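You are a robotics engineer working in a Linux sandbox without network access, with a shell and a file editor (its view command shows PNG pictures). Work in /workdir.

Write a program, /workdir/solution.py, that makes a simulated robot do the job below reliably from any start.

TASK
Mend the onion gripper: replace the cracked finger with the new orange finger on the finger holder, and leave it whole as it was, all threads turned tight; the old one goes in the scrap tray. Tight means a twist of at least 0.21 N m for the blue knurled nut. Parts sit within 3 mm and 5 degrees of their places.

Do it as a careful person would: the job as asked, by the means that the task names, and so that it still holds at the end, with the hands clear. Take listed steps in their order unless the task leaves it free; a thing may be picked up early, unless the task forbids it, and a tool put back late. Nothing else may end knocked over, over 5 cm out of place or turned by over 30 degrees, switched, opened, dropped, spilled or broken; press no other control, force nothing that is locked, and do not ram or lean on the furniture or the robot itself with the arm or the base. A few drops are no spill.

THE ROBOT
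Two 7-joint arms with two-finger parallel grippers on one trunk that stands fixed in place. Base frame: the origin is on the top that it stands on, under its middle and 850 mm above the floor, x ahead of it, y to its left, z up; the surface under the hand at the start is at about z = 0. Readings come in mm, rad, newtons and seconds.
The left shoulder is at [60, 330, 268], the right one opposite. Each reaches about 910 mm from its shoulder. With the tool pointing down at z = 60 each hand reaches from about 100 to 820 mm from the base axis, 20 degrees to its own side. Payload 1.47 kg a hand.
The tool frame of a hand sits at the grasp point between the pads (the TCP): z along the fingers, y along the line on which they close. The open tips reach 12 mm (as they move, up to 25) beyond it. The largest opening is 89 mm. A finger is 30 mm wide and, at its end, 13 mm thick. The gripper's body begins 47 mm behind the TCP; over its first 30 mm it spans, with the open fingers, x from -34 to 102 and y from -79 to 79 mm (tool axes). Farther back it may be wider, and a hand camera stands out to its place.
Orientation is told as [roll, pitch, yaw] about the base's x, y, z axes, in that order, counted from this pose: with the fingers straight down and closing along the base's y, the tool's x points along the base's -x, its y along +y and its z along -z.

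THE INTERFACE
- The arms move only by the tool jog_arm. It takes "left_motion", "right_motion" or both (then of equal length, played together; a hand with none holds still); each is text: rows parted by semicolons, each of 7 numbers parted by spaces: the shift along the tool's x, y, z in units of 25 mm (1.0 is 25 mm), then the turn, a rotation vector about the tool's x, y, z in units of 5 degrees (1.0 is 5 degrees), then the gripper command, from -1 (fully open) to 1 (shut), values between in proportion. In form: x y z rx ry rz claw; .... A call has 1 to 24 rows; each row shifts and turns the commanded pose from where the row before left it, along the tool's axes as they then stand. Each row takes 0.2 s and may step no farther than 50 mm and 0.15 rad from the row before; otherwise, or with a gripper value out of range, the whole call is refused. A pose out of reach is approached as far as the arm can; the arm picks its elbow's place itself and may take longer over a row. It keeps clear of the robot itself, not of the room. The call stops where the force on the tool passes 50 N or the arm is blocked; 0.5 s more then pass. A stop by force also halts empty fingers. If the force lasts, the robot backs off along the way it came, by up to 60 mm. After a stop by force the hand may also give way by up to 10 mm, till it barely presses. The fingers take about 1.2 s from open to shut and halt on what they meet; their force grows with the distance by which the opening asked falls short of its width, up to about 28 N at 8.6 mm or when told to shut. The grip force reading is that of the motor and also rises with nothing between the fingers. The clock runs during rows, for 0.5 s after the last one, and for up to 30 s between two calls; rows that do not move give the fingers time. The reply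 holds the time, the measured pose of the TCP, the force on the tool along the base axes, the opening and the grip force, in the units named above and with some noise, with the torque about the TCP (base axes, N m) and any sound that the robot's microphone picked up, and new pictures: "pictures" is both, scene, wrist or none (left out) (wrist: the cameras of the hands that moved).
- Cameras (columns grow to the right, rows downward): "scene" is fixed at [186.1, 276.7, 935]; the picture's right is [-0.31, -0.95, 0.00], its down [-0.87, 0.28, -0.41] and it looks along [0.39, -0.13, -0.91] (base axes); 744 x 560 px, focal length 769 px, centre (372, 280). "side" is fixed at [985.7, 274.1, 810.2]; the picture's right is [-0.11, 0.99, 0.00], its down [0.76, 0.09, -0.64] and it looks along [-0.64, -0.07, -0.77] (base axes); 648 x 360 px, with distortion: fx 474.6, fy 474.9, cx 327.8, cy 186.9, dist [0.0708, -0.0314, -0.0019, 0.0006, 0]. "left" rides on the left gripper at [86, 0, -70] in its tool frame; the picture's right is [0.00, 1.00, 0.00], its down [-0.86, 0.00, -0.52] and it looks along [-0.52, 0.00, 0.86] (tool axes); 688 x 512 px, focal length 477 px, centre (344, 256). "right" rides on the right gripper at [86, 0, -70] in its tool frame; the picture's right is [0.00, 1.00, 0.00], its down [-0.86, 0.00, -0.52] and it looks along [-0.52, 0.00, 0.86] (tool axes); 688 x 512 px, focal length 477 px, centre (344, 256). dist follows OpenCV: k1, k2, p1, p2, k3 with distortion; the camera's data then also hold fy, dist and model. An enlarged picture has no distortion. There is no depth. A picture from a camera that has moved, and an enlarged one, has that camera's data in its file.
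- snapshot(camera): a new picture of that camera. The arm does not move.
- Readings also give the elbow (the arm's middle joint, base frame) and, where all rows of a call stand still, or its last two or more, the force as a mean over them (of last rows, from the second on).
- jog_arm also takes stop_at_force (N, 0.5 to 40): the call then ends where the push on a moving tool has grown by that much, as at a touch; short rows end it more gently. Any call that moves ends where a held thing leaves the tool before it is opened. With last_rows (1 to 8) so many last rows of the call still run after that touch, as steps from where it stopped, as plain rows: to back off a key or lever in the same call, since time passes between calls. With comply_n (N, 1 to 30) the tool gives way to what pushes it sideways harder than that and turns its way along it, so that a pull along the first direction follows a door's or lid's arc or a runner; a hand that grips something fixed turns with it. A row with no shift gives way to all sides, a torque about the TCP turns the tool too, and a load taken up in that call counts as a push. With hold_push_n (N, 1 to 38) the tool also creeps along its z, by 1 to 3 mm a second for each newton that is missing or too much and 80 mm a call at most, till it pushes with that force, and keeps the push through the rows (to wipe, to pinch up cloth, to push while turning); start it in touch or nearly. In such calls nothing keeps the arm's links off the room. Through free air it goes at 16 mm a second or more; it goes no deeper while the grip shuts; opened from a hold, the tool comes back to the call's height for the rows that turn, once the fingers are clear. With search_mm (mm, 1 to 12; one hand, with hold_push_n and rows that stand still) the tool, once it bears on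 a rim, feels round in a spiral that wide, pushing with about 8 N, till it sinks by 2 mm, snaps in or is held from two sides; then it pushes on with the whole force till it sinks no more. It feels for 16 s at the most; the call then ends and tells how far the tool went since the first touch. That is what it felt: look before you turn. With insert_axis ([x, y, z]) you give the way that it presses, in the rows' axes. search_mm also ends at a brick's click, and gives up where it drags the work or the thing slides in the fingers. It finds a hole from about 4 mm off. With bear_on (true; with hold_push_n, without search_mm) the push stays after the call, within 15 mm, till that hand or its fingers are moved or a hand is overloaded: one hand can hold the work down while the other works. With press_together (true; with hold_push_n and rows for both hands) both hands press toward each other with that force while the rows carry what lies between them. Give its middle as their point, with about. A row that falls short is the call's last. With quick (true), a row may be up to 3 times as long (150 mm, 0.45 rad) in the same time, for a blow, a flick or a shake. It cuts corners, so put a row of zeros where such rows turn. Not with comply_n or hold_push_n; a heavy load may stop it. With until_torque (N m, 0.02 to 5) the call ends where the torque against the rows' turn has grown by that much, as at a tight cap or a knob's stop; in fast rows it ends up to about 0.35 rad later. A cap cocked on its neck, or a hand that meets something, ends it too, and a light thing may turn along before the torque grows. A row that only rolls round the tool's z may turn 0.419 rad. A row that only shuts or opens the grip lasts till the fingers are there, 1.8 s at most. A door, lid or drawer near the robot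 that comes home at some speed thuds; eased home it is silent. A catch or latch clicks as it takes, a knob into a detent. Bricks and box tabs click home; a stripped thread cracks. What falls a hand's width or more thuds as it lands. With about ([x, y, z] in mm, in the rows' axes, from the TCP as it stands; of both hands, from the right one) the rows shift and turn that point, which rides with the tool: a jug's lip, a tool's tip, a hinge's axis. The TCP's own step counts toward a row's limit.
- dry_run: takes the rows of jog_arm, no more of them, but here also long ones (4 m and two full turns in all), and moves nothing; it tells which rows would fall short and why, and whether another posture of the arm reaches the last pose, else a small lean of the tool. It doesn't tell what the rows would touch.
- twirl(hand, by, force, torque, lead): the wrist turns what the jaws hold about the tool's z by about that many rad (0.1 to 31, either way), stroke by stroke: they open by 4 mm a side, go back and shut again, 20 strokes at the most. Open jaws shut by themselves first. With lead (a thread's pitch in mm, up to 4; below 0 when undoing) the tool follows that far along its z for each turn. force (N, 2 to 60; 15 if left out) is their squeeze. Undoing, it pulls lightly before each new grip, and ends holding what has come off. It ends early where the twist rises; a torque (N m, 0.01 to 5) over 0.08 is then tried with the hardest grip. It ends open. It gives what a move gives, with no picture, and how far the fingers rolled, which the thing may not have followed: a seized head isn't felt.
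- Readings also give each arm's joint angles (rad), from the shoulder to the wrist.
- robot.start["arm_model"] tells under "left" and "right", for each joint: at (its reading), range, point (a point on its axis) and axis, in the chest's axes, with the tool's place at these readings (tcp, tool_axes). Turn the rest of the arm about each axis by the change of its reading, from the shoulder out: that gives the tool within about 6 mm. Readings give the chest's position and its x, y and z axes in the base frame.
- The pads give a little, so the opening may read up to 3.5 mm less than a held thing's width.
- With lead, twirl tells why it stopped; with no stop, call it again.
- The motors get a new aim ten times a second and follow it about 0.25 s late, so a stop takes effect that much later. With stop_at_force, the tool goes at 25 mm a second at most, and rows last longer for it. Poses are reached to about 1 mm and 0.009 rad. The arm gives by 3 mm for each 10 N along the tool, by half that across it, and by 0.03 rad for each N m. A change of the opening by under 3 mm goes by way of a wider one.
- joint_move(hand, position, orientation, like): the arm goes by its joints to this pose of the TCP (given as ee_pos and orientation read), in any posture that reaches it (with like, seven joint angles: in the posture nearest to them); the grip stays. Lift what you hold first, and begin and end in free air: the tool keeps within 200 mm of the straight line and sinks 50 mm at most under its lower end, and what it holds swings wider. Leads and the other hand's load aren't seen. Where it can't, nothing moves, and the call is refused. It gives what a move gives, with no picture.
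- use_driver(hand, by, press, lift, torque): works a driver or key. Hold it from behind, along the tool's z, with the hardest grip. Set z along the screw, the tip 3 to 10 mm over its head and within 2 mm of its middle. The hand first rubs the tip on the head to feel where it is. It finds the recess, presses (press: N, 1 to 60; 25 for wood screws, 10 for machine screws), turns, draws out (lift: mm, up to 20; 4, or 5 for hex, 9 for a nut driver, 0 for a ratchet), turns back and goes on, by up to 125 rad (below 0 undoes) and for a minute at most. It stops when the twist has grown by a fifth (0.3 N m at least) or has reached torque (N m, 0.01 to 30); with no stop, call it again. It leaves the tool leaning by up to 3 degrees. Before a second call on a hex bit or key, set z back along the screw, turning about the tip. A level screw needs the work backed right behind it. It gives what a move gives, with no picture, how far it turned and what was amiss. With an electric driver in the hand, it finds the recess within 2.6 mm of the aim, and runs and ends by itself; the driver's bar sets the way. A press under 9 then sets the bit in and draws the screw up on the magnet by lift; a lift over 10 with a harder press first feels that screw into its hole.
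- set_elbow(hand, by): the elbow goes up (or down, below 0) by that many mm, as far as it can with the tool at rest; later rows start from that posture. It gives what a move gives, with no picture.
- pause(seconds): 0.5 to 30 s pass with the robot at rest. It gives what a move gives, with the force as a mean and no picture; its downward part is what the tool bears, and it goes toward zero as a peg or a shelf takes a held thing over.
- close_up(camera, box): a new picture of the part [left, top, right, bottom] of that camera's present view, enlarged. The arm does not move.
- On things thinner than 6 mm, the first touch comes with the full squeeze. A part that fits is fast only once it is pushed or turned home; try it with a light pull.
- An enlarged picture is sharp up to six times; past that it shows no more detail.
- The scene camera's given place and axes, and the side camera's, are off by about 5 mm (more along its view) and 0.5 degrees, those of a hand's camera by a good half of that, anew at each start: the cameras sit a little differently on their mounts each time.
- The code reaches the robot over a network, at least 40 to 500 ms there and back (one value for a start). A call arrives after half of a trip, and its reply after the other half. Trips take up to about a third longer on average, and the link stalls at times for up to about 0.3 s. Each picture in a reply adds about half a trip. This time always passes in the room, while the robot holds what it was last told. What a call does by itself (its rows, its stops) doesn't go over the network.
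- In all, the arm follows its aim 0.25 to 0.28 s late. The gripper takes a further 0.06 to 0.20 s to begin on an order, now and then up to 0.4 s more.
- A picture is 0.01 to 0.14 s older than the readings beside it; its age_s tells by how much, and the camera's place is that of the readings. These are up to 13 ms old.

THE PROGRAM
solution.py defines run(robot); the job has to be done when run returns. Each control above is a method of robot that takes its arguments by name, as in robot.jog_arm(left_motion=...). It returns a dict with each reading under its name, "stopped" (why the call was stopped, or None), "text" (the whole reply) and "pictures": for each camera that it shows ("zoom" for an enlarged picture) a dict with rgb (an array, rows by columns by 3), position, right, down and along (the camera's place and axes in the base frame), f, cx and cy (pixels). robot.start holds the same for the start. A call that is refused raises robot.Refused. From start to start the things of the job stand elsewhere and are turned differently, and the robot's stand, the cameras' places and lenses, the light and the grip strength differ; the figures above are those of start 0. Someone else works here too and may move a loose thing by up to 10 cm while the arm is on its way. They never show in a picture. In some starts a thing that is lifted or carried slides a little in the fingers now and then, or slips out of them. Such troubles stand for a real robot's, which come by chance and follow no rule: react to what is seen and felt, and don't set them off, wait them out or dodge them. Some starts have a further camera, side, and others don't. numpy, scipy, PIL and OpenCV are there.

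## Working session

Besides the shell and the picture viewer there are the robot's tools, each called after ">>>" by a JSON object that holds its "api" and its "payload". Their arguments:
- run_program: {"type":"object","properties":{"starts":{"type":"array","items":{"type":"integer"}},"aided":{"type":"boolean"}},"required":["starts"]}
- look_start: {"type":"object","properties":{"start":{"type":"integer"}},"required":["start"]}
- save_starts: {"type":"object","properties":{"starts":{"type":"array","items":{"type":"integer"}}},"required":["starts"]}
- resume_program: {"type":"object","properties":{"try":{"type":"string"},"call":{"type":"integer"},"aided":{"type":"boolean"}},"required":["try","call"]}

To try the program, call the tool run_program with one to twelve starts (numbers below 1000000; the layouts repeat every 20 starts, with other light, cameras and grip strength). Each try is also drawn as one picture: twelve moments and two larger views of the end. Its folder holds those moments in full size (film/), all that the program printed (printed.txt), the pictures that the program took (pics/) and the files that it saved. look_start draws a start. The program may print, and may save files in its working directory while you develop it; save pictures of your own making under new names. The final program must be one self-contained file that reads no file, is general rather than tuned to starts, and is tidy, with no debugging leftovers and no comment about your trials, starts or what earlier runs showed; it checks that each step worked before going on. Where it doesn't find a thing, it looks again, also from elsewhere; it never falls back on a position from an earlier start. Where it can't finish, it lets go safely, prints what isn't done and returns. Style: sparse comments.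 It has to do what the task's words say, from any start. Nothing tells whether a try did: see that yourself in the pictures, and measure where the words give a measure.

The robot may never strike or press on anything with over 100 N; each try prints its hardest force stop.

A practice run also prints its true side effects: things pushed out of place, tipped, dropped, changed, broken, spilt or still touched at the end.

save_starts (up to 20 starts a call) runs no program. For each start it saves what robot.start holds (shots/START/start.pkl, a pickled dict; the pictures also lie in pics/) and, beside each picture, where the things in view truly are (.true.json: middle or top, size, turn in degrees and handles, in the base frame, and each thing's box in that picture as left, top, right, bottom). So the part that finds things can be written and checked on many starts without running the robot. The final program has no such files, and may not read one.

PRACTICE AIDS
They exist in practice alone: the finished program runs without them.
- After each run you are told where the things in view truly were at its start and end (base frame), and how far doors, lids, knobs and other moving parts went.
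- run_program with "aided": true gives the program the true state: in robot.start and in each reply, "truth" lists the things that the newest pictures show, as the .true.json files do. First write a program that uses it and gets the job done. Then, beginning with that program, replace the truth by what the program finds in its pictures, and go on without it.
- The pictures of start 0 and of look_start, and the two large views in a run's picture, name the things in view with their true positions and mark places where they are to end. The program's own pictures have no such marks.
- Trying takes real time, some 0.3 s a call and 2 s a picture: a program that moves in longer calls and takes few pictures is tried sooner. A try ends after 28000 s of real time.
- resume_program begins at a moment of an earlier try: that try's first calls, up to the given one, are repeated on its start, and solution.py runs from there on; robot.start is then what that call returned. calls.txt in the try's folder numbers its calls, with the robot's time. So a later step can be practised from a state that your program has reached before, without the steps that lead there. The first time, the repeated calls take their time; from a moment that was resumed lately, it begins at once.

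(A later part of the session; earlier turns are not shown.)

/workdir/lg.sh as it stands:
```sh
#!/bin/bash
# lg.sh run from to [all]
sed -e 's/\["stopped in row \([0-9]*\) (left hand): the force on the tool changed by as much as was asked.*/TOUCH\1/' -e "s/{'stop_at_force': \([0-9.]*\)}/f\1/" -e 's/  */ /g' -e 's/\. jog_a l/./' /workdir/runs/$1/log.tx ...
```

>>> {"api": "run_program", "payload": {"starts": [2,3,4,5,6,7,8,9,10,11,13,14], "aided": true}}

```text
start 2: the program ran to its end; ended at 536 s after 294 calls; force stops 0; side effects: none; picture: runs/012_start2/film.png
truly, at the start (base frame, mm): onion gripper middle [480.0, 361.0, 77.0], turned -177.0 degrees; orange finger middle [481.0, 345.0, 76.0], turned -177.0 degrees; orange finger middle [513.0, 381.0, 76.0], turned -87.0 degrees; orange finger middle [445.0, 377.0, 76.0], turned -87.0 degrees; orange finger middle [583.0, 193.0, 62.0], turned 51.0 degrees; round cover middle [479.0, 379.0, 132.0], turned -177.0 degrees; blue knurled nut middle [479.0, 379.0, 149.0], turned -177.0 degrees; cracked finger middle [477.0, 412.0, 76.0], turned -177.0 degrees; grip scrap top [620.0, 353.0, 4.0], turned 95.0 degrees; onion middle [266.0, 496.0, 36.0], turned 0.0 degrees; onion middle [258.0, 417.0, 31.0], turned 0.0 degrees; onion middle [250.0, 20.0, 31.0], turned 0.0 degrees; onion middle [124.0, 510.0, 33.0], turned 0.0 degrees
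truly, at the end (base frame, mm): onion gripper middle [479.0, 362.0, 77.0], turned -176.0 degrees; orange finger middle [480.0, 346.0, 76.0], turned -176.0 degrees; orange finger middle [511.0, 382.0, 76.0], turned -86.0 degrees; orange finger middle [444.0, 377.0, 76.0], turned -86.0 degrees; orange finger middle [475.0, 413.0, 76.0], turned -176.0 degrees; round cover middle [477.0, 380.0, 132.0], turned 179.0 degrees; blue knurled nut middle [478.0, 380.0, 149.0], turned 96.0 degrees; cracked finger middle [621.0, 354.0, 11.0], turned 4.0 degrees; grip scrap top [620.0, 353.0, 4.0], turned 95.0 degrees; scrap tray middle [620.0, 353.0, 13.0], turned 95.0 degrees; finger holder middle [583.0, 193.0, 47.0], turned 51.0 degrees; onion middle [258.0, 417.0, 31.0], turned 0.0 degrees; onion middle [240.0, -310.0, 36.0], turned 0.0 degrees; onion middle [266.0, 496.0, 36.0], turned 0.0 degrees

start 3: the program ran to its end; ended at 75 s after 32 calls; force stops 0; side effects: none; picture: runs/012_start3/film.png
truly, at the start (base frame, mm): onion gripper middle [551.0, 359.0, 77.0], turned -176.0 degrees; orange finger middle [552.0, 343.0, 76.0], turned -176.0 degrees; orange finger middle [584.0, 379.0, 76.0], turned -86.0 degrees; orange finger middle [516.0, 374.0, 76.0], turned -86.0 degrees; orange finger middle [500.0, 155.0, 62.0], turned 86.0 degrees; round cover middle [549.0, 376.0, 132.0], turned -175.0 degrees; blue knurled nut middle [550.0, 376.0, 149.0], turned -176.0 degrees; cracked finger middle [547.0, 410.0, 76.0], turned -176.0 degrees; grip scrap top [547.0, 18.0, 4.0], turned 120.0 degrees; onion middle [250.0, 20.0, 31.0], turned 0.0 degrees; finger holder middle [500.0, 155.0, 47.0], turned 86.0 degrees; scrap tray middle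 [547.0, 18.0, 13.0], turned 120.0 degrees; onion middle [258.0, 417.0, 31.0], turned 0.0 degrees; onion middle [266.0, 496.0, 36.0], turned 0.0 degrees
truly, at the end (base frame, mm): onion gripper middle [551.0, 359.0, 77.0], turned -176.0 degrees; orange finger middle [552.0, 343.0, 76.0], turned -176.0 degrees; orange finger middle [584.0, 379.0, 76.0], turned -86.0 degrees; orange finger middle [516.0, 374.0, 76.0], turned -86.0 degrees; orange finger middle [500.0, 155.0, 62.0], turned 86.0 degrees; round cover middle [549.0, 376.0, 132.0], turned -175.0 degrees; blue knurled nut middle [550.0, 376.0, 149.0], turned -176.0 degrees; cracked finger middle [547.0, 410.0, 76.0], turned -176.0 degrees; grip scrap top [547.0, 18.0, 4.0], turned 120.0 degrees; onion middle [240.0, -310.0, 36.0], turned 0.0 degrees; finger holder middle [500.0, 155.0, 47.0], turned 86.0 degrees; onion middle [258.0, 417.0, 31.0], turned 0.0 degrees
Not done: the onion gripper could not be measured

start 4: the program ran to its end; ended at 492 s after 287 calls; force stops 0; side effects: none; picture: runs/012_start4/film.png
truly, at the start (base frame, mm): onion gripper middle [503.0, 354.0, 77.0], turned -172.0 degrees; orange finger middle [505.0, 338.0, 76.0], turned -172.0 degrees; orange finger middle [534.0, 376.0, 76.0], turned -82.0 degrees; orange finger middle [467.0, 366.0, 76.0], turned -82.0 degrees; orange finger middle [472.0, 210.0, 62.0], turned 79.0 degrees; round cover middle [500.0, 371.0, 132.0], turned -172.0 degrees; blue knurled nut middle [500.0, 371.0, 149.0], turned -172.0 degrees; cracked finger middle [496.0, 405.0, 76.0], turned -172.0 degrees; grip scrap top [531.0, 57.0, 4.0], turned 72.0 degrees; onion middle [250.0, 20.0, 31.0], turned 0.0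 degrees; finger holder middle [472.0, 210.0, 47.0], turned 79.0 degrees; scrap tray middle [531.0, 57.0, 13.0], turned 72.0 degrees; onion middle [266.0, 496.0, 36.0], turned 0.0 degrees; onion middle [258.0, 417.0, 31.0], turned 0.0 degrees; onion middle [124.0, 510.0, 33.0], turned 0.0 degrees
truly, at the end (base frame, mm): onion gripper middle [502.0, 354.0, 77.0], turned -171.0 degrees; orange finger middle [505.0, 338.0, 76.0], turned -172.0 degrees; orange finger middle [533.0, 376.0, 76.0], turned -81.0 degrees; orange finger middle [466.0, 366.0, 76.0], turned -81.0 degrees; orange finger middle [494.0, 405.0, 76.0], turned -172.0 degrees; round cover middle [500.0, 371.0, 132.0], turned -169.0 degrees; blue knurled nut middle [500.0, 371.0, 149.0], turned 159.0 degrees; cracked finger middle [530.0, 53.0, 11.0], turned 163.0 degrees; grip scrap top [531.0, 57.0, 4.0], turned 72.0 degrees; finger holder middle [472.0, 210.0, 47.0], turned 79.0 degrees; onion middle [240.0, -310.0, 36.0], turned 0.0 degrees; onion middle [258.0, 417.0, 31.0], turned 0.0 degrees; onion middle [266.0, 496.0, 36.0], turned 0.0 degrees; scrap tray middle [531.0, 57.0, 13.0], turned 72.0 degrees

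start 5: the program ran to its end; ended at 565 s after 330 calls; force stops 0; side effects: none; picture: runs/012_start5/film.png
truly, at the start (base frame, mm): onion gripper middle [573.0, 380.0, 77.0], turned 177.0 degrees; orange finger middle [572.0, 363.0, 76.0], turned 177.0 degrees; orange finger middle [608.0, 395.0, 76.0], turned -93.0 degrees; orange finger middle [540.0, 399.0, 76.0], turned -93.0 degrees; orange finger middle [518.0, 140.0, 62.0], turned 69.0 degrees; round cover middle [574.0, 397.0, 132.0], turned 177.0 degrees; blue knurled nut middle [574.0, 397.0, 149.0], turned 177.0 degrees; cracked finger middle [576.0, 431.0, 76.0], turned 177.0 degrees; grip scrap top [640.0, 142.0, 4.0], turned 84.0 degrees; onion middle [266.0, 496.0, 36.0], turned 0.0 degrees; onion middle [258.0, 417.0, 31.0], turned 0.0 degrees; onion middle [250.0, 20.0, 31.0], turned 0.0 degrees; finger holder middle [518.0, 140.0, 47.0], turned 69.0 degrees
truly, at the end (base frame, mm): onion gripper middle [573.0, 380.0, 77.0], turned 177.0 degrees; orange finger middle [572.0, 363.0, 76.0], turned 177.0 degrees; orange finger middle [608.0, 396.0, 76.0], turned -93.0 degrees; orange finger middle [540.0, 399.0, 76.0], turned -93.0 degrees; orange finger middle [576.0, 431.0, 76.0], turned 176.0 degrees; round cover middle [574.0, 398.0, 132.0], turned 173.0 degrees; blue knurled nut middle [574.0, 397.0, 149.0], turned 77.0 degrees; cracked finger middle [634.0, 145.0, 11.0], turned -8.0 degrees; grip scrap top [640.0, 142.0, 4.0], turned 84.0 degrees; onion middle [240.0, -310.0, 36.0], turned 0.0 degrees; finger holder middle [518.0, 140.0, 47.0], turned 69.0 degrees; scrap tray middle [640.0, 142.0, 13.0], turned 84.0 degrees; onion middle [258.0, 417.0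, 31.0], turned 0.0 degrees; onion middle [266.0, 496.0, 36.0], turned 0.0 degrees

start 6: the program ran to its end; ended at 659 s after 318 calls; force stops 0; side effects: none; picture: runs/012_start6/film.png
truly, at the start (base frame, mm): onion gripper middle [475.0, 350.0, 77.0], turned 170.0 degrees; orange finger middle [472.0, 333.0, 76.0], turned 170.0 degrees; orange finger middle [512.0, 361.0, 76.0], turned -100.0 degrees; orange finger middle [445.0, 372.0, 76.0], turned -100.0 degrees; orange finger middle [503.0, 141.0, 62.0], turned 103.0 degrees; round cover middle [478.0, 367.0, 132.0], turned 170.0 degrees; blue knurled nut middle [478.0, 367.0, 149.0], turned 170.0 degrees; cracked finger middle [484.0, 400.0, 76.0], turned 170.0 degrees; grip scrap top [597.0, -16.0, 4.0], turned 72.0 degrees; onion middle [266.0, 496.0, 36.0], turned 0.0 degrees; finger holder middle [503.0, 141.0, 47.0], turned 103.0 degrees; onion middle [250.0, 20.0, 31.0], turned 0.0 degrees; onion middle [258.0, 417.0, 31.0], turned 0.0 degrees; scrap tray middle [597.0, -16.0, 13.0], turned 72.0 degrees; onion middle [124.0, 510.0, 33.0], turned 0.0 degrees
truly, at the end (base frame, mm): onion gripper middle [474.0, 351.0, 77.0], turned 171.0 degrees; orange finger middle [471.0, 335.0, 76.0], turned 171.0 degrees; orange finger middle [510.0, 363.0, 76.0], turned -99.0 degrees; orange finger middle [443.0, 374.0, 76.0], turned -99.0 degrees; orange finger middle [482.0, 402.0, 76.0], turned 170.0 degrees; round cover middle [476.0, 369.0, 132.0], turned 171.0 degrees; blue knurled nut middle [477.0, 368.0, 149.0], turned -105.0 degrees; cracked finger middle [592.0, -14.0, 11.0], turned -19.0 degrees; grip scrap top [597.0, -16.0, 4.0], turned 72.0 degrees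; onion middle [258.0, 417.0, 31.0], turned 0.0 degrees; finger holder middle [503.0, 141.0, 47.0], turned 103.0 degrees; onion middle [240.0, -310.0, 36.0], turned 0.0 degrees; onion middle [266.0, 496.0, 36.0], turned 0.0 degrees

start 7: the program ran to its end; ended at 474 s after 297 calls; force stops 0; side effects: none; picture: runs/012_start7/film.png
truly, at the start (base frame, mm): onion gripper middle [514.0, 364.0, 77.0], turned 164.0 degrees; orange finger middle [510.0, 348.0, 76.0], turned 164.0 degrees; orange finger middle [552.0, 371.0, 76.0], turned -106.0 degrees; orange finger middle [486.0, 390.0, 76.0], turned -106.0 degrees; orange finger middle [511.0, 122.0, 62.0], turned 130.0 degrees; round cover middle [519.0, 381.0, 132.0], turned 164.0 degrees; blue knurled nut middle [519.0, 381.0, 149.0], turned 164.0 degrees; cracked finger middle [528.0, 413.0, 76.0], turned 164.0 degrees; grip scrap top [615.0, 29.0, 4.0], turned 97.0 degrees; onion middle [266.0, 496.0, 36.0], turned 0.0 degrees; onion middle [258.0, 417.0, 31.0], turned 0.0 degrees; onion middle [124.0, 510.0, 33.0], turned 0.0 degrees; onion middle [250.0, 20.0, 31.0], turned 0.0 degrees; finger holder middle [511.0, 122.0, 47.0], turned 130.0 degrees
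truly, at the end (base frame, mm): onion gripper middle [513.0, 365.0, 77.0], turned 165.0 degrees; orange finger middle [509.0, 349.0, 76.0], turned 165.0 degrees; orange finger middle [550.0, 374.0, 76.0], turned -105.0 degrees; orange finger middle [484.0, 391.0, 76.0], turned -105.0 degrees; orange finger middle [526.0, 416.0, 76.0], turned 165.0 degrees; round cover middle [517.0, 383.0, 132.0], turned 172.0 degrees; blue knurled nut middle [517.0, 382.0, 149.0], turned -129.0 degrees; cracked finger middle [613.0, 35.0, 11.0], turned 7.0 degrees; grip scrap top [615.0, 29.0, 4.0], turned 97.0 degrees; onion middle [240.0, -310.0, 36.0], turned 0.0 degrees; onion middle [258.0, 417.0, 31.0], turned 0.0 degrees; finger holder middle [511.0, 122.0, 47.0], turned 130.0 degrees; onion middle [266.0, 496.0, 36.0], turned 0.0 degrees

start 8: the program ran to its end; ended at 598 s after 316 calls; force stops 0; side effects: none; picture: runs/012_start8/film.png
truly, at the start (base frame, mm): onion gripper middle [557.0, 364.0, 77.0], turned 162.0 degrees; orange finger middle [552.0, 348.0, 76.0], turned 162.0 degrees; orange finger middle [595.0, 370.0, 76.0], turned -108.0 degrees; orange finger middle [531.0, 392.0, 76.0], turned -108.0 degrees; orange finger middle [575.0, 233.0, 62.0], turned 92.0 degrees; round cover middle [563.0, 381.0, 132.0], turned 162.0 degrees; blue knurled nut middle [563.0, 381.0, 149.0], turned 162.0 degrees; cracked finger middle [574.0, 413.0, 76.0], turned 162.0 degrees; grip scrap top [599.0, 104.0, 4.0], turned 64.0 degrees; onion middle [258.0, 417.0, 31.0], turned 0.0 degrees; onion middle [250.0, 20.0, 31.0], turned 0.0 degrees; onion middle [266.0, 496.0, 36.0], turned 0.0 degrees; onion middle [124.0, 510.0, 33.0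], turned 0.0 degrees
truly, at the end (base frame, mm): onion gripper middle [557.0, 365.0, 77.0], turned 162.0 degrees; orange finger middle [552.0, 349.0, 76.0], turned 162.0 degrees; orange finger middle [595.0, 371.0, 76.0], turned -108.0 degrees; orange finger middle [573.0, 413.0, 76.0], turned 161.0 degrees; round cover middle [562.0, 382.0, 132.0], turned 171.0 degrees; blue knurled nut middle [562.0, 381.0, 149.0], turned 42.0 degrees; cracked finger middle [592.0, 101.0, 11.0], turned 152.0 degrees; grip scrap top [599.0, 104.0, 4.0], turned 64.0 degrees; finger holder middle [575.0, 233.0, 47.0], turned 92.0 degrees; onion middle [240.0, -310.0, 36.0], turned 0.0 degrees; scrap tray middle [599.0, 104.0, 13.0], turned 64.0 degrees; onion middle [258.0, 417.0, 31.0], turned 0.0 degrees; onion middle [266.0, 496.0, 36.0], turned 0.0 degrees

start 9: the program ran to its end; ended at 69 s after 32 calls; force stops 0; side effects: none; picture: runs/012_start9/film.png
truly, at the start (base frame, mm): onion gripper middle [509.0, 353.0, 77.0], turned 166.0 degrees; orange finger middle [505.0, 337.0, 76.0], turned 166.0 degrees; orange finger middle [546.0, 362.0, 76.0], turned -104.0 degrees; orange finger middle [480.0, 378.0, 76.0], turned -104.0 degrees; orange finger middle [502.0, 181.0, 62.0], turned 98.0 degrees; round cover middle [513.0, 370.0, 132.0], turned 166.0 degrees; blue knurled nut middle [513.0, 370.0, 149.0], turned 166.0 degrees; cracked finger middle [521.0, 403.0, 76.0], turned 166.0 degrees; grip scrap top [644.0, 66.0, 4.0], turned 93.0 degrees; onion middle [258.0, 417.0, 31.0], turned 0.0 degrees; onion middle [266.0, 496.0, 36.0], turned 0.0 degrees; onion middle [124.0, 510.0, 33.0], turned 0.0 degrees; onion middle [250.0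, 20.0, 31.0], turned 0.0 degrees; finger holder middle [502.0, 181.0, 47.0], turned 98.0 degrees
truly, at the end (base frame, mm): onion gripper middle [509.0, 353.0, 77.0], turned 166.0 degrees; orange finger middle [505.0, 337.0, 76.0], turned 166.0 degrees; orange finger middle [546.0, 362.0, 76.0], turned -104.0 degrees; orange finger middle [502.0, 181.0, 62.0], turned 98.0 degrees; round cover middle [513.0, 370.0, 132.0], turned 166.0 degrees; blue knurled nut middle [513.0, 370.0, 149.0], turned 166.0 degrees; cracked finger middle [521.0, 403.0, 76.0], turned 166.0 degrees; grip scrap top [644.0, 66.0, 4.0], turned 93.0 degrees; finger holder middle [502.0, 181.0, 47.0], turned 98.0 degrees; onion middle [240.0, -310.0, 36.0], turned 0.0 degrees; onion middle [258.0, 417.0, 31.0], turned 0.0 degrees; onion middle [266.0, 496.0, 36.0], turned 0.0 degrees
Not done: the onion gripper could not be measured

start 10: the program ran to its end; ended at 569 s after 316 calls; force stops 0; side effects: none; picture: runs/012_start10/film.png
truly, at the start (base frame, mm): onion gripper middle [595.0, 353.0, 77.0], turned 175.0 degrees; orange finger middle [593.0, 336.0, 76.0], turned 175.0 degrees; orange finger middle [630.0, 367.0, 76.0], turned -95.0 degrees; orange finger middle [562.0, 373.0, 76.0], turned -95.0 degrees; orange finger middle [465.0, 262.0, 62.0], turned 100.0 degrees; round cover middle [596.0, 371.0, 132.0], turned 174.0 degrees; blue knurled nut middle [596.0, 370.0, 149.0], turned 175.0 degrees; cracked finger middle [599.0, 404.0, 76.0], turned 175.0 degrees; grip scrap top [538.0, 34.0, 4.0], turned 128.0 degrees; onion middle [266.0, 496.0, 36.0], turned 0.0 degrees; onion middle [258.0, 417.0, 31.0], turned 0.0 degrees; onion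 middle [250.0, 20.0, 31.0], turned 0.0 degrees; onion middle [124.0, 510.0, 33.0], turned 0.0 degrees; finger holder middle [465.0, 262.0, 47.0], turned 100.0 degrees
truly, at the end (base frame, mm): onion gripper middle [595.0, 353.0, 77.0], turned 175.0 degrees; orange finger middle [593.0, 337.0, 76.0], turned 175.0 degrees; orange finger middle [630.0, 368.0, 76.0], turned -95.0 degrees; orange finger middle [562.0, 373.0, 76.0], turned -95.0 degrees; orange finger middle [599.0, 405.0, 76.0], turned 174.0 degrees; round cover middle [596.0, 370.0, 132.0], turned 175.0 degrees; blue knurled nut middle [596.0, 371.0, 149.0], turned 17.0 degrees; cracked finger middle [534.0, 38.0, 11.0], turned 36.0 degrees; grip scrap top [538.0, 34.0, 4.0], turned 128.0 degrees; finger holder middle [465.0, 262.0, 47.0], turned 100.0 degrees; onion middle [240.0, -310.0, 36.0], turned 0.0 degrees

start 11: the program ran to its end; ended at 620 s after 298 calls; force stops 0; side effects: none; picture: runs/012_start11/film.png
truly, at the start (base frame, mm): onion gripper middle [513.0, 353.0, 77.0], turned 178.0 degrees; orange finger middle [512.0, 337.0, 76.0], turned 178.0 degrees; orange finger middle [547.0, 370.0, 76.0], turned -92.0 degrees; orange finger middle [479.0, 372.0, 76.0], turned -92.0 degrees; orange finger middle [488.0, 181.0, 62.0], turned 123.0 degrees; round cover middle [513.0, 371.0, 132.0], turned 178.0 degrees; blue knurled nut middle [513.0, 371.0, 149.0], turned 178.0 degrees; cracked finger middle [515.0, 405.0, 76.0], turned 178.0 degrees; grip scrap top [587.0, 22.0, 4.0], turned 106.0 degrees; onion middle [266.0, 496.0, 36.0], turned 0.0 degrees; finger holder middle [488.0, 181.0, 47.0], turned 123.0 degrees; onion middle [250.0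, 20.0, 31.0], turned 0.0 degrees; onion middle [258.0, 417.0, 31.0], turned 0.0 degrees; scrap tray middle [587.0, 22.0, 13.0], turned 106.0 degrees; onion middle [124.0, 510.0, 33.0], turned 0.0 degrees
truly, at the end (base frame, mm): onion gripper middle [509.0, 357.0, 77.0], turned -179.0 degrees; orange finger middle [510.0, 340.0, 76.0], turned -179.0 degrees; orange finger middle [543.0, 375.0, 76.0], turned -89.0 degrees; orange finger middle [509.0, 408.0, 76.0], turned -179.0 degrees; round cover middle [509.0, 375.0, 132.0], turned 180.0 degrees; blue knurled nut middle [509.0, 374.0, 149.0], turned -168.0 degrees; cracked finger middle [583.0, 29.0, 11.0], turned 16.0 degrees; grip scrap top [587.0, 22.0, 4.0], turned 106.0 degrees; finger holder middle [488.0, 181.0, 47.0], turned 123.0 degrees; onion middle [240.0, -310.0, 36.0], turned 0.0 degrees; onion middle [258.0, 417.0, 31.0], turned 0.0 degrees; onion middle [266.0, 496.0, 36.0], turned 0.0 degrees

start 13: the program ran to its end; ended at 496 s after 306 calls; force stops 0; side effects: none; picture: runs/012_start13/film.png
truly, at the start (base frame, mm): onion gripper middle [553.0, 306.0, 77.0], turned -175.0 degrees; orange finger middle [554.0, 290.0, 76.0], turned -175.0 degrees; orange finger middle [585.0, 326.0, 76.0], turned -85.0 degrees; orange finger middle [518.0, 321.0, 76.0], turned -85.0 degrees; orange finger middle [477.0, 58.0, 62.0], turned 77.0 degrees; round cover middle [551.0, 323.0, 132.0], turned -175.0 degrees; blue knurled nut middle [552.0, 324.0, 149.0], turned -175.0 degrees; cracked finger middle [549.0, 357.0, 76.0], turned -175.0 degrees; grip scrap top [582.0, -14.0, 4.0], turned 82.0 degrees; onion middle [258.0, 367.0, 31.0], turned 0.0 degrees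; onion middle [266.0, 446.0, 36.0], turned 0.0 degrees; finger holder middle [477.0, 58.0, 47.0], turned 77.0 degrees; scrap tray middle [582.0, -14.0, 13.0], turned 82.0 degrees; onion middle [250.0, -30.0, 31.0], turned 0.0 degrees; onion middle [124.0, 460.0, 33.0], turned 0.0 degrees
truly, at the end (base frame, mm): onion gripper middle [553.0, 306.0, 77.0], turned -175.0 degrees; orange finger middle [555.0, 289.0, 76.0], turned -175.0 degrees; orange finger middle [585.0, 326.0, 76.0], turned -85.0 degrees; orange finger middle [549.0, 358.0, 76.0], turned -175.0 degrees; round cover middle [551.0, 324.0, 132.0], turned -174.0 degrees; blue knurled nut middle [552.0, 324.0, 149.0], turned 89.0 degrees; cracked finger middle [584.0, -8.0, 11.0], turned -8.0 degrees; grip scrap top [582.0, -14.0, 4.0], turned 82.0 degrees; onion middle [240.0, -360.0, 36.0], turned 0.0 degrees; finger holder middle [477.0, 58.0, 47.0], turned 77.0 degrees; onion middle [258.0, 367.0, 31.0], turned 0.0 degrees; onion middle [266.0, 446.0, 36.0], turned 0.0 degrees

start 14: the program ran to its end; ended at 542 s after 330 calls; force stops 0; side effects: none; picture: runs/012_start14/film.png
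truly, at the start (base frame, mm): onion gripper middle [229.0, 509.0, 77.0], turned -164.0 degrees; orange finger middle [234.0, 493.0, 76.0], turned -164.0 degrees; orange finger middle [257.0, 535.0, 76.0], turned -74.0 degrees; orange finger middle [192.0, 516.0, 76.0], turned -74.0 degrees; orange finger middle [285.0, 275.0, 62.0], turned 114.0 degrees; round cover middle [224.0, 526.0, 132.0], turned -165.0 degrees; blue knurled nut middle [225.0, 526.0, 149.0], turned -164.0 degrees; cracked finger middle [215.0, 558.0, 76.0], turned -164.0 degrees; grip scrap top [383.0, 272.0, 4.0], turned 86.0 degrees; onion middle [16.0, 646.0, 36.0], turned 0.0 degrees; onion middle [8.0, 567.0, 31.0], turned 0.0 degrees; onion middle [-126.0, 660.0, 33.0], turned 0.0 degrees; onion middle [15.0, 1024.0, 37.0], turned 0.0 degrees; finger holder middle [285.0, 275.0, 47.0], turned 114.0 degrees; scrap tray middle [383.0, 272.0, 13.0], turned 86.0 degrees
truly, at the end (base frame, mm): onion gripper middle [229.0, 509.0, 77.0], turned -164.0 degrees; orange finger middle [234.0, 494.0, 76.0], turned -164.0 degrees; orange finger middle [257.0, 536.0, 76.0], turned -74.0 degrees; orange finger middle [191.0, 517.0, 76.0], turned -74.0 degrees; orange finger middle [214.0, 559.0, 76.0], turned -165.0 degrees; round cover middle [224.0, 527.0, 132.0], turned -161.0 degrees; blue knurled nut middle [224.0, 526.0, 149.0], turned 59.0 degrees; cracked finger middle [378.0, 271.0, 11.0], turned -5.0 degrees; grip scrap top [383.0, 272.0, 4.0], turned 86.0 degrees; onion middle [8.0, 567.0, 31.0], turned 0.0 degrees; onion middle [16.0, 646.0, 36.0], turned 0.0 degrees; finger holder middle [285.0, 275.0, 47.0], turned 114.0 degrees; scrap tray middle [383.0, 272.0, 13.0], turned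 86.0 degrees
```

```bash
cd /workdir; for s in 3 9; do ./lg.sh 012_start$s 0 40 150| grep -v " \. " | head -8; done; for s in 2 4 5 6 7 8 10 11 13 14; do echo "== $s"; ./lg.sh 012_start$s 0 999 | grep "False\|> search\|dry\|PRINT\|spot" | sed -n '4,9p' | cut -c1-150; ./lg.sh 012_start$s 0 999 | grep check_hold | awk '{printf "%s:%s(%s %s %s %s) ", substr($12,1,3), $5, substr($7,2), $8,$9,$11}'; echo; done
```

```text
 2.6 #1 spot share 0.52 True onion gripper [546.0 375.7 0.0 y94.3 l0.0]
 2.6 #1 > calibrate
 2.6 #1 > locate onion gripper
 9.0 #3 refit share 0.44 False onion gripper [546.0 375.7 0.0 y94.3 l0.0] err [-3.7 -0.7 -0.5] true yaw -176.0 tilt 0
 9.0 #3 spot share 0.57 True onion gripper [548.6 379.8 0.0 y94.3 l0.0] err [-1.1 3.3 -0.5] true yaw -176.0 tilt 0
 14.3 #5 refit share 0.49 False onion gripper [548.6 379.8 0.0 y94.3 l0.0] err [-1.1 3.3 -0.5] true yaw -176.0 tilt 0
 14.3 #5 > search onion gripper
 16.9 #7 spot share 0.83 True onion gripper [548.7 380.4 0.0 y94.3 l0.0] err [-0.9 4. -0.5] true yaw -176.0 tilt 0
 2.5 #1 spot share 0.56 True onion gripper [514.9 370.4 0.0 y76.2 l0.0]
 2.5 #1 > calibrate
 2.5 #1 > locate onion gripper
 9.2 #3 refit share 0.52 False onion gripper [514.9 370.4 0.0 y76.2 l0.0] err [ 1.7 0.4 -0.5] true yaw 166.0 tilt 0
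 9.2 #3 spot share 0.56 True onion gripper [513.6 366.8 0.0 y76.1 l0.0] err [ 0.4 -3.2 -0.5] true yaw 166.0 tilt 0
 14.1 #5 refit share 0.46 False onion gripper [513.6 366.8 0.0 y76.1 l0.0] err [ 0.4 -3.2 -0.5] true yaw 166.0 tilt 0
 14.1 #5 > search onion gripper
 16.3 #7 spot share 0.52 True onion gripper [513.6 366.8 0.0 y76.1 l0.0] err [ 0.4 -3.2 -0.5] true yaw 166.0 tilt 0
== 2
nut:0.81(-0.2 -0.2 -29.0 l1.0]) nut:0.75(-0.1 -0.1 -30.0 l0.2]) cov:0.93(-0.0 -0.0 -30.4 l0.1]) cov:0.92(-0.3 0.1 -30.0 l0.3]) cra:0.47(-0.7 -0.7 -26.0 l0.5]) new:0.81(1.3 -0.7 -27.3 l0.2]) new:0.84(0.2 -0.6 -27.4 l0.4]) new:0.97(0.3 -0.6 -27.0 l0.3]) cov:0.96(0.4 -0.0 -29.8 l0.2]) cov:0.92(0.5 -0.2 -29.8 l0.3]) cov:0.93(0.7 0.0 -29.8 l0.2]) nut:0.23(0.7 -0.1 -28.4 l0.7]) nut:0.19(1.8 -0.2 -28.6 l0.9]) nut:0.71(2.3 -0.2 -29.0 l1.0]) 
== 4
nut:0.86(1.3 -0.3 -27.8 l0.2]) nut:0.83(1.5 0.1 -26.9 l0.3]) cov:0.86(1.6 -0.1 -30.3 l0.4]) cov:0.88(1.3 0.2 -29.5 l0.3]) cra:0.82(1.1 -0.4 -29.6 l1.9]) new:0.94(1.2 0.6 -28.0 l0.4]) new:0.70(0.5 -0.5 -27.6 l5.2]) new:0.83(0.7 -0.5 -27.4 l0.0]) cov:0.91(-1.2 -0.1 -30.6 l0.5]) cov:0.56(-1.4 -0.1 -30.2 l0.4]) cov:0.84(-1.7 -0.2 -30.2 l0.5]) nut:0.35(0.4 0.1 -28.1 l0.1]) nut:0.63(-1.0 0.8 -27.7 l0.6]) nut:0.39(0.6 0.6 -28.5 l3.4]) 
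== 5
 290.0 #159 dry: left hand would fall short: row 3, 4 (row 3: the arm is stretched; short by 4.0 mm and 0.105 rad; another posture of the arm reaches 
 408.5 #236 refit share 0.00 False nut [483.8 257.8 0.0 y39.3 l0.0] err [-55.2 6.8 0. ] true yaw 39.0 tilt 0
 412.4 #240 refit share 0.00 False nut [483.8 257.8 0.0 y39.3 l0.0] err [-55.2 6.8 0. ] true yaw 39.0 tilt 0
 412.4 #240 spot share 0.87 True nut [540.4 250.4 0.0 y19.1 l0.0] err [ 1.4 -0.6 -0. ] true yaw 39.0 tilt 0
 458.6 #268 refit share 0.55 False onion gripper [573.5 397.6 0.0 y86.6 l0.0] err [-0.5 0.2 -0.5] true yaw 177.0 tilt 0
nut:0.13(2.1 -0.6 -29.0 l0.3]) nut:0.76(1.4 -0.4 -29.0 l0.2]) cov:0.96(0.1 -0.5 -29.6 l0.9]) cov:0.89(1.0 -1.2 -29.4 l1.4]) cra:0.80(1.3 -0.8 -30.5 l1.1]) new:0.83(2.1 -0.9 -29.4 l1.3]) new:0.63(0.6 -0.7 -28.4 l0.9]) new:0.81(-0.5 -0.7 -27.6 l1.0]) new:0.82(-0.3 -0.7 -27.3 l1.0]) cov:0.93(-0.6 -1.1 -29.9 l0.9]) cov:0.85(-1.9 -0.6 -29.6 l0.9]) cov:0.95(-1.2 -0.5 -30.0 l0.9]) nut:0.54(2.4 -1.3 -30.0 l0.4]) nut:0.83(1.4 -0.9 -29.6 l0.2]) nut:0.86(2.0 -1.2 -29.9 l0.5]) 
== 6
nut:0.36(1.0 0.0 -29.0 l0.5]) nut:0.84(1.9 -1.2 -28.6 l1.4]) cov:0.98(0.1 -0.5 -29.9 l0.0]) cov:0.82(1.0 -0.4 -29.4 l0.1]) cra:0.82(2.0 -0.7 -28.3 l0.7]) new:0.99(1.8 -0.7 -29.3 l0.8]) new:0.65(0.1 -0.5 -28.7 l1.0]) new:0.92(0.0 -0.6 -28.7 l0.5]) new:1.00(-0.5 -0.2 -28.1 l0.4]) cov:0.92(0.1 0.0 -32.0 l0.4]) cov:0.97(-0.6 -0.3 -31.5 l0.0]) cov:0.98(0.1 -0.8 -31.5 l0.1]) nut:0.74(0.8 0.1 -28.2 l0.3]) nut:0.86(1.2 0.6 -28.4 l0.8]) nut:0.82(1.5 0.0 -28.2 l0.8]) 
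== 7
nut:0.75(1.0 -0.1 -29.0 l0.2]) nut:0.86(1.6 -0.3 -28.8 l0.5]) cov:0.91(-0.1 -0.1 -30.0 l0.5]) cov:0.80(0.1 -0.2 -29.8 l0.5]) cra:0.98(1.8 -0.2 -28.3 l0.1]) new:1.00(1.7 -0.0 -28.1 l0.4]) new:0.81(0.9 -0.0 -27.8 l0.4]) new:0.97(0.4 -0.4 -26.9 l0.1]) new:0.96(0.4 -0.4 -26.6 l0.1]) new:0.96(0.1 -0.3 -27.0 l0.1]) cov:0.90(-0.2 -0.0 -30.4 l0.6]) cov:0.92(-0.6 -0.0 -30.0 l0.4]) cov:0.90(-0.2 -0.2 -30.0 l0.5]) nut:0.71(-0.2 -0.4 -28.5 l0.2]) nut:0.00(-1.0 0.3 -27.2 l0.4]) nut:0.57(0.6 0.4 -29.3 l0.8]) 
== 8
nut:0.81(0.9 -0.1 -28.6 l0.3]) nut:0.84(0.3 0.3 -28.4 l0.2]) cov:0.82(-0.7 -0.1 -29.7 l0.2]) cov:0.91(0.1 -0.0 -28.9 l2.3]) cra:0.87(1.3 -0.4 -27.8 l0.5]) new:0.99(1.3 -0.1 -27.7 l1.0]) new:0.84(0.4 -0.2 -27.2 l0.7]) new:0.99(0.1 -0.3 -27.0 l0.5]) cov:0.87(0.2 -0.2 -30.9 l0.3]) cov:0.86(-0.2 -0.3 -30.0 l0.3]) cov:0.82(-0.3 -0.4 -30.2 l0.1]) nut:0.16(1.8 0.0 -29.3 l1.1]) nut:0.80(1.8 -0.1 -29.4 l0.6]) nut:0.90(1.1 0.3 -28.6 l0.3]) 
== 10
nut:0.42(0.9 0.0 -28.1 l0.2]) nut:0.64(-0.4 -0.8 -27.7 l0.5]) cov:0.96(-0.1 0.5 -29.8 l0.1]) cov:0.80(-0.4 0.0 -30.3 l0.1]) cra:0.97(2.6 0.3 -28.7 l0.4]) new:1.00(0.4 0.1 -28.6 l0.6]) new:0.64(1.2 0.8 -28.8 l2.0]) new:0.95(0.4 0.4 -28.1 l0.4]) cov:0.84(-0.7 0.2 -30.3 l0.2]) cov:0.96(-0.2 0.4 -29.9 l0.4]) cov:0.98(-0.4 0.3 -29.6 l0.2]) nut:0.80(1.1 0.3 -29.4 l0.2]) nut:0.64(0.6 -0.5 -28.9 l0.6]) nut:0.67(1.3 -0.3 -29.0 l0.7]) 
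== 11
 264.7 #131 dry: left hand would fall short: row 3, 4, 5 (row 3: the arm is stretched; short by 28.0 mm and 0.785 rad; no clear posture reaches the la
 264.7 #132 dry: left hand would fall short: row 3, 4, 5 (row 3: the arm is stretched; short by 18.0 mm and 0.628 rad; no clear posture reaches the la
 407.4 #203 refit share 0.00 False nut [591.1 211.3 0.0 y-49.5 l0.0] err [-42.9 51.3 0. ] true yaw 48.0 tilt 0
 412.8 #207 refit share 0.00 False nut [591.1 211.3 0.0 y-49.5 l0.0] err [-42.9 51.3 0. ] true yaw 48.0 tilt 0
 412.8 #207 spot share 0.62 True nut [634.3 158.7 0.0 y-89.6 l0.0] err [ 0.3 -1.3 -0. ] true yaw 48.0 tilt 0
nut:0.80(1.1 -0.0 -27.9 l0.6]) nut:0.83(0.6 -0.1 -28.0 l1.2]) cov:0.82(1.0 0.1 -30.5 l0.5]) cov:0.86(0.9 0.1 -30.1 l0.3]) cra:0.99(0.4 -0.2 -29.0 l0.1]) new:0.86(0.6 0.4 -29.0 l0.5]) new:0.68(0.5 0.7 -28.3 l0.6]) new:0.98(-0.2 0.2 -27.7 l0.3]) cov:0.91(0.0 -0.4 -30.3 l0.2]) cov:0.80(0.1 0.4 -29.3 l0.3]) cov:0.84(0.4 0.2 -30.1 l0.2]) nut:0.49(1.0 0.1 -29.5 l0.5]) nut:0.34(1.3 -0.5 -29.4 l1.0]) nut:0.81(1.0 -0.4 -28.9 l0.4]) 
== 13
 236.5 #144 dry: left hand would fall short: row 3, 4, 5 (row 3: the arm is stretched; short by 28.0 mm and 0.628 rad; no clear posture reaches the la
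nut:0.89(1.6 -0.4 -28.4 l0.4]) nut:0.78(2.8 -0.4 -29.5 l1.8]) cov:0.89(1.0 -0.6 -31.7 l0.7]) cov:0.79(0.8 -0.9 -31.8 l0.5]) cra:0.43(1.7 -1.1 -28.7 l0.7]) new:0.75(1.2 -0.6 -28.0 l0.6]) new:0.82(0.8 -1.0 -28.7 l1.3]) new:0.96(-0.5 -1.2 -27.9 l0.5]) new:0.95(-0.3 -0.9 -27.4 l0.6]) cov:0.94(-0.1 -0.8 -31.7 l0.3]) cov:0.88(-0.3 -0.7 -31.0 l0.4]) cov:0.91(0.2 -1.0 -31.7 l0.4]) nut:0.77(1.6 -1.0 -30.6 l1.3]) nut:0.32(0.7 -0.8 -28.8 l0.3]) nut:0.64(2.1 -0.5 -29.8 l1.2]) 
== 14
 250.9 #144 dry: left hand would fall short: row 8 (row 8: the arm would meet the robot's body; short by 87.0 mm and 0.0 rad; another posture of the a
 250.9 #145 dry: left hand would fall short: row 4, 5 (row 4: the arm would meet the robot's body; short by 22.0 mm and 0.0 rad; another posture of th
 250.9 #146 dry: left hand would fall short: row 8 (row 8: the arm would meet the robot's body; short by 87.0 mm and 0.0 rad; another posture of the a
nut:0.84(1.1 -0.6 -28.4 l0.4]) nut:0.87(1.5 0.4 -25.8 l1.0]) cov:0.84(-0.4 -0.0 -30.7 l0.4]) cov:1.00(-0.9 0.0 -30.5 l0.4]) cra:0.99(0.7 0.3 -27.6 l0.4]) new:0.99(0.0 0.2 -27.3 l0.3]) new:0.84(0.3 -0.3 -27.5 l0.3]) new:1.00(-0.1 -0.2 -27.1 l0.2]) new:0.99(0.0 -0.0 -26.9 l0.3]) cov:0.88(0.2 0.1 -29.7 l0.1]) cov:0.78(0.0 -0.3 -30.0 l0.2]) cov:0.82(-0.2 -0.3 -30.1 l0.2]) nut:0.19(1.5 -0.4 -28.5 l0.4]) nut:0.81(1.2 -0.3 -28.0 l0.2]) nut:0.78(1.3 0.1 -28.5 l0.7]) 
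```

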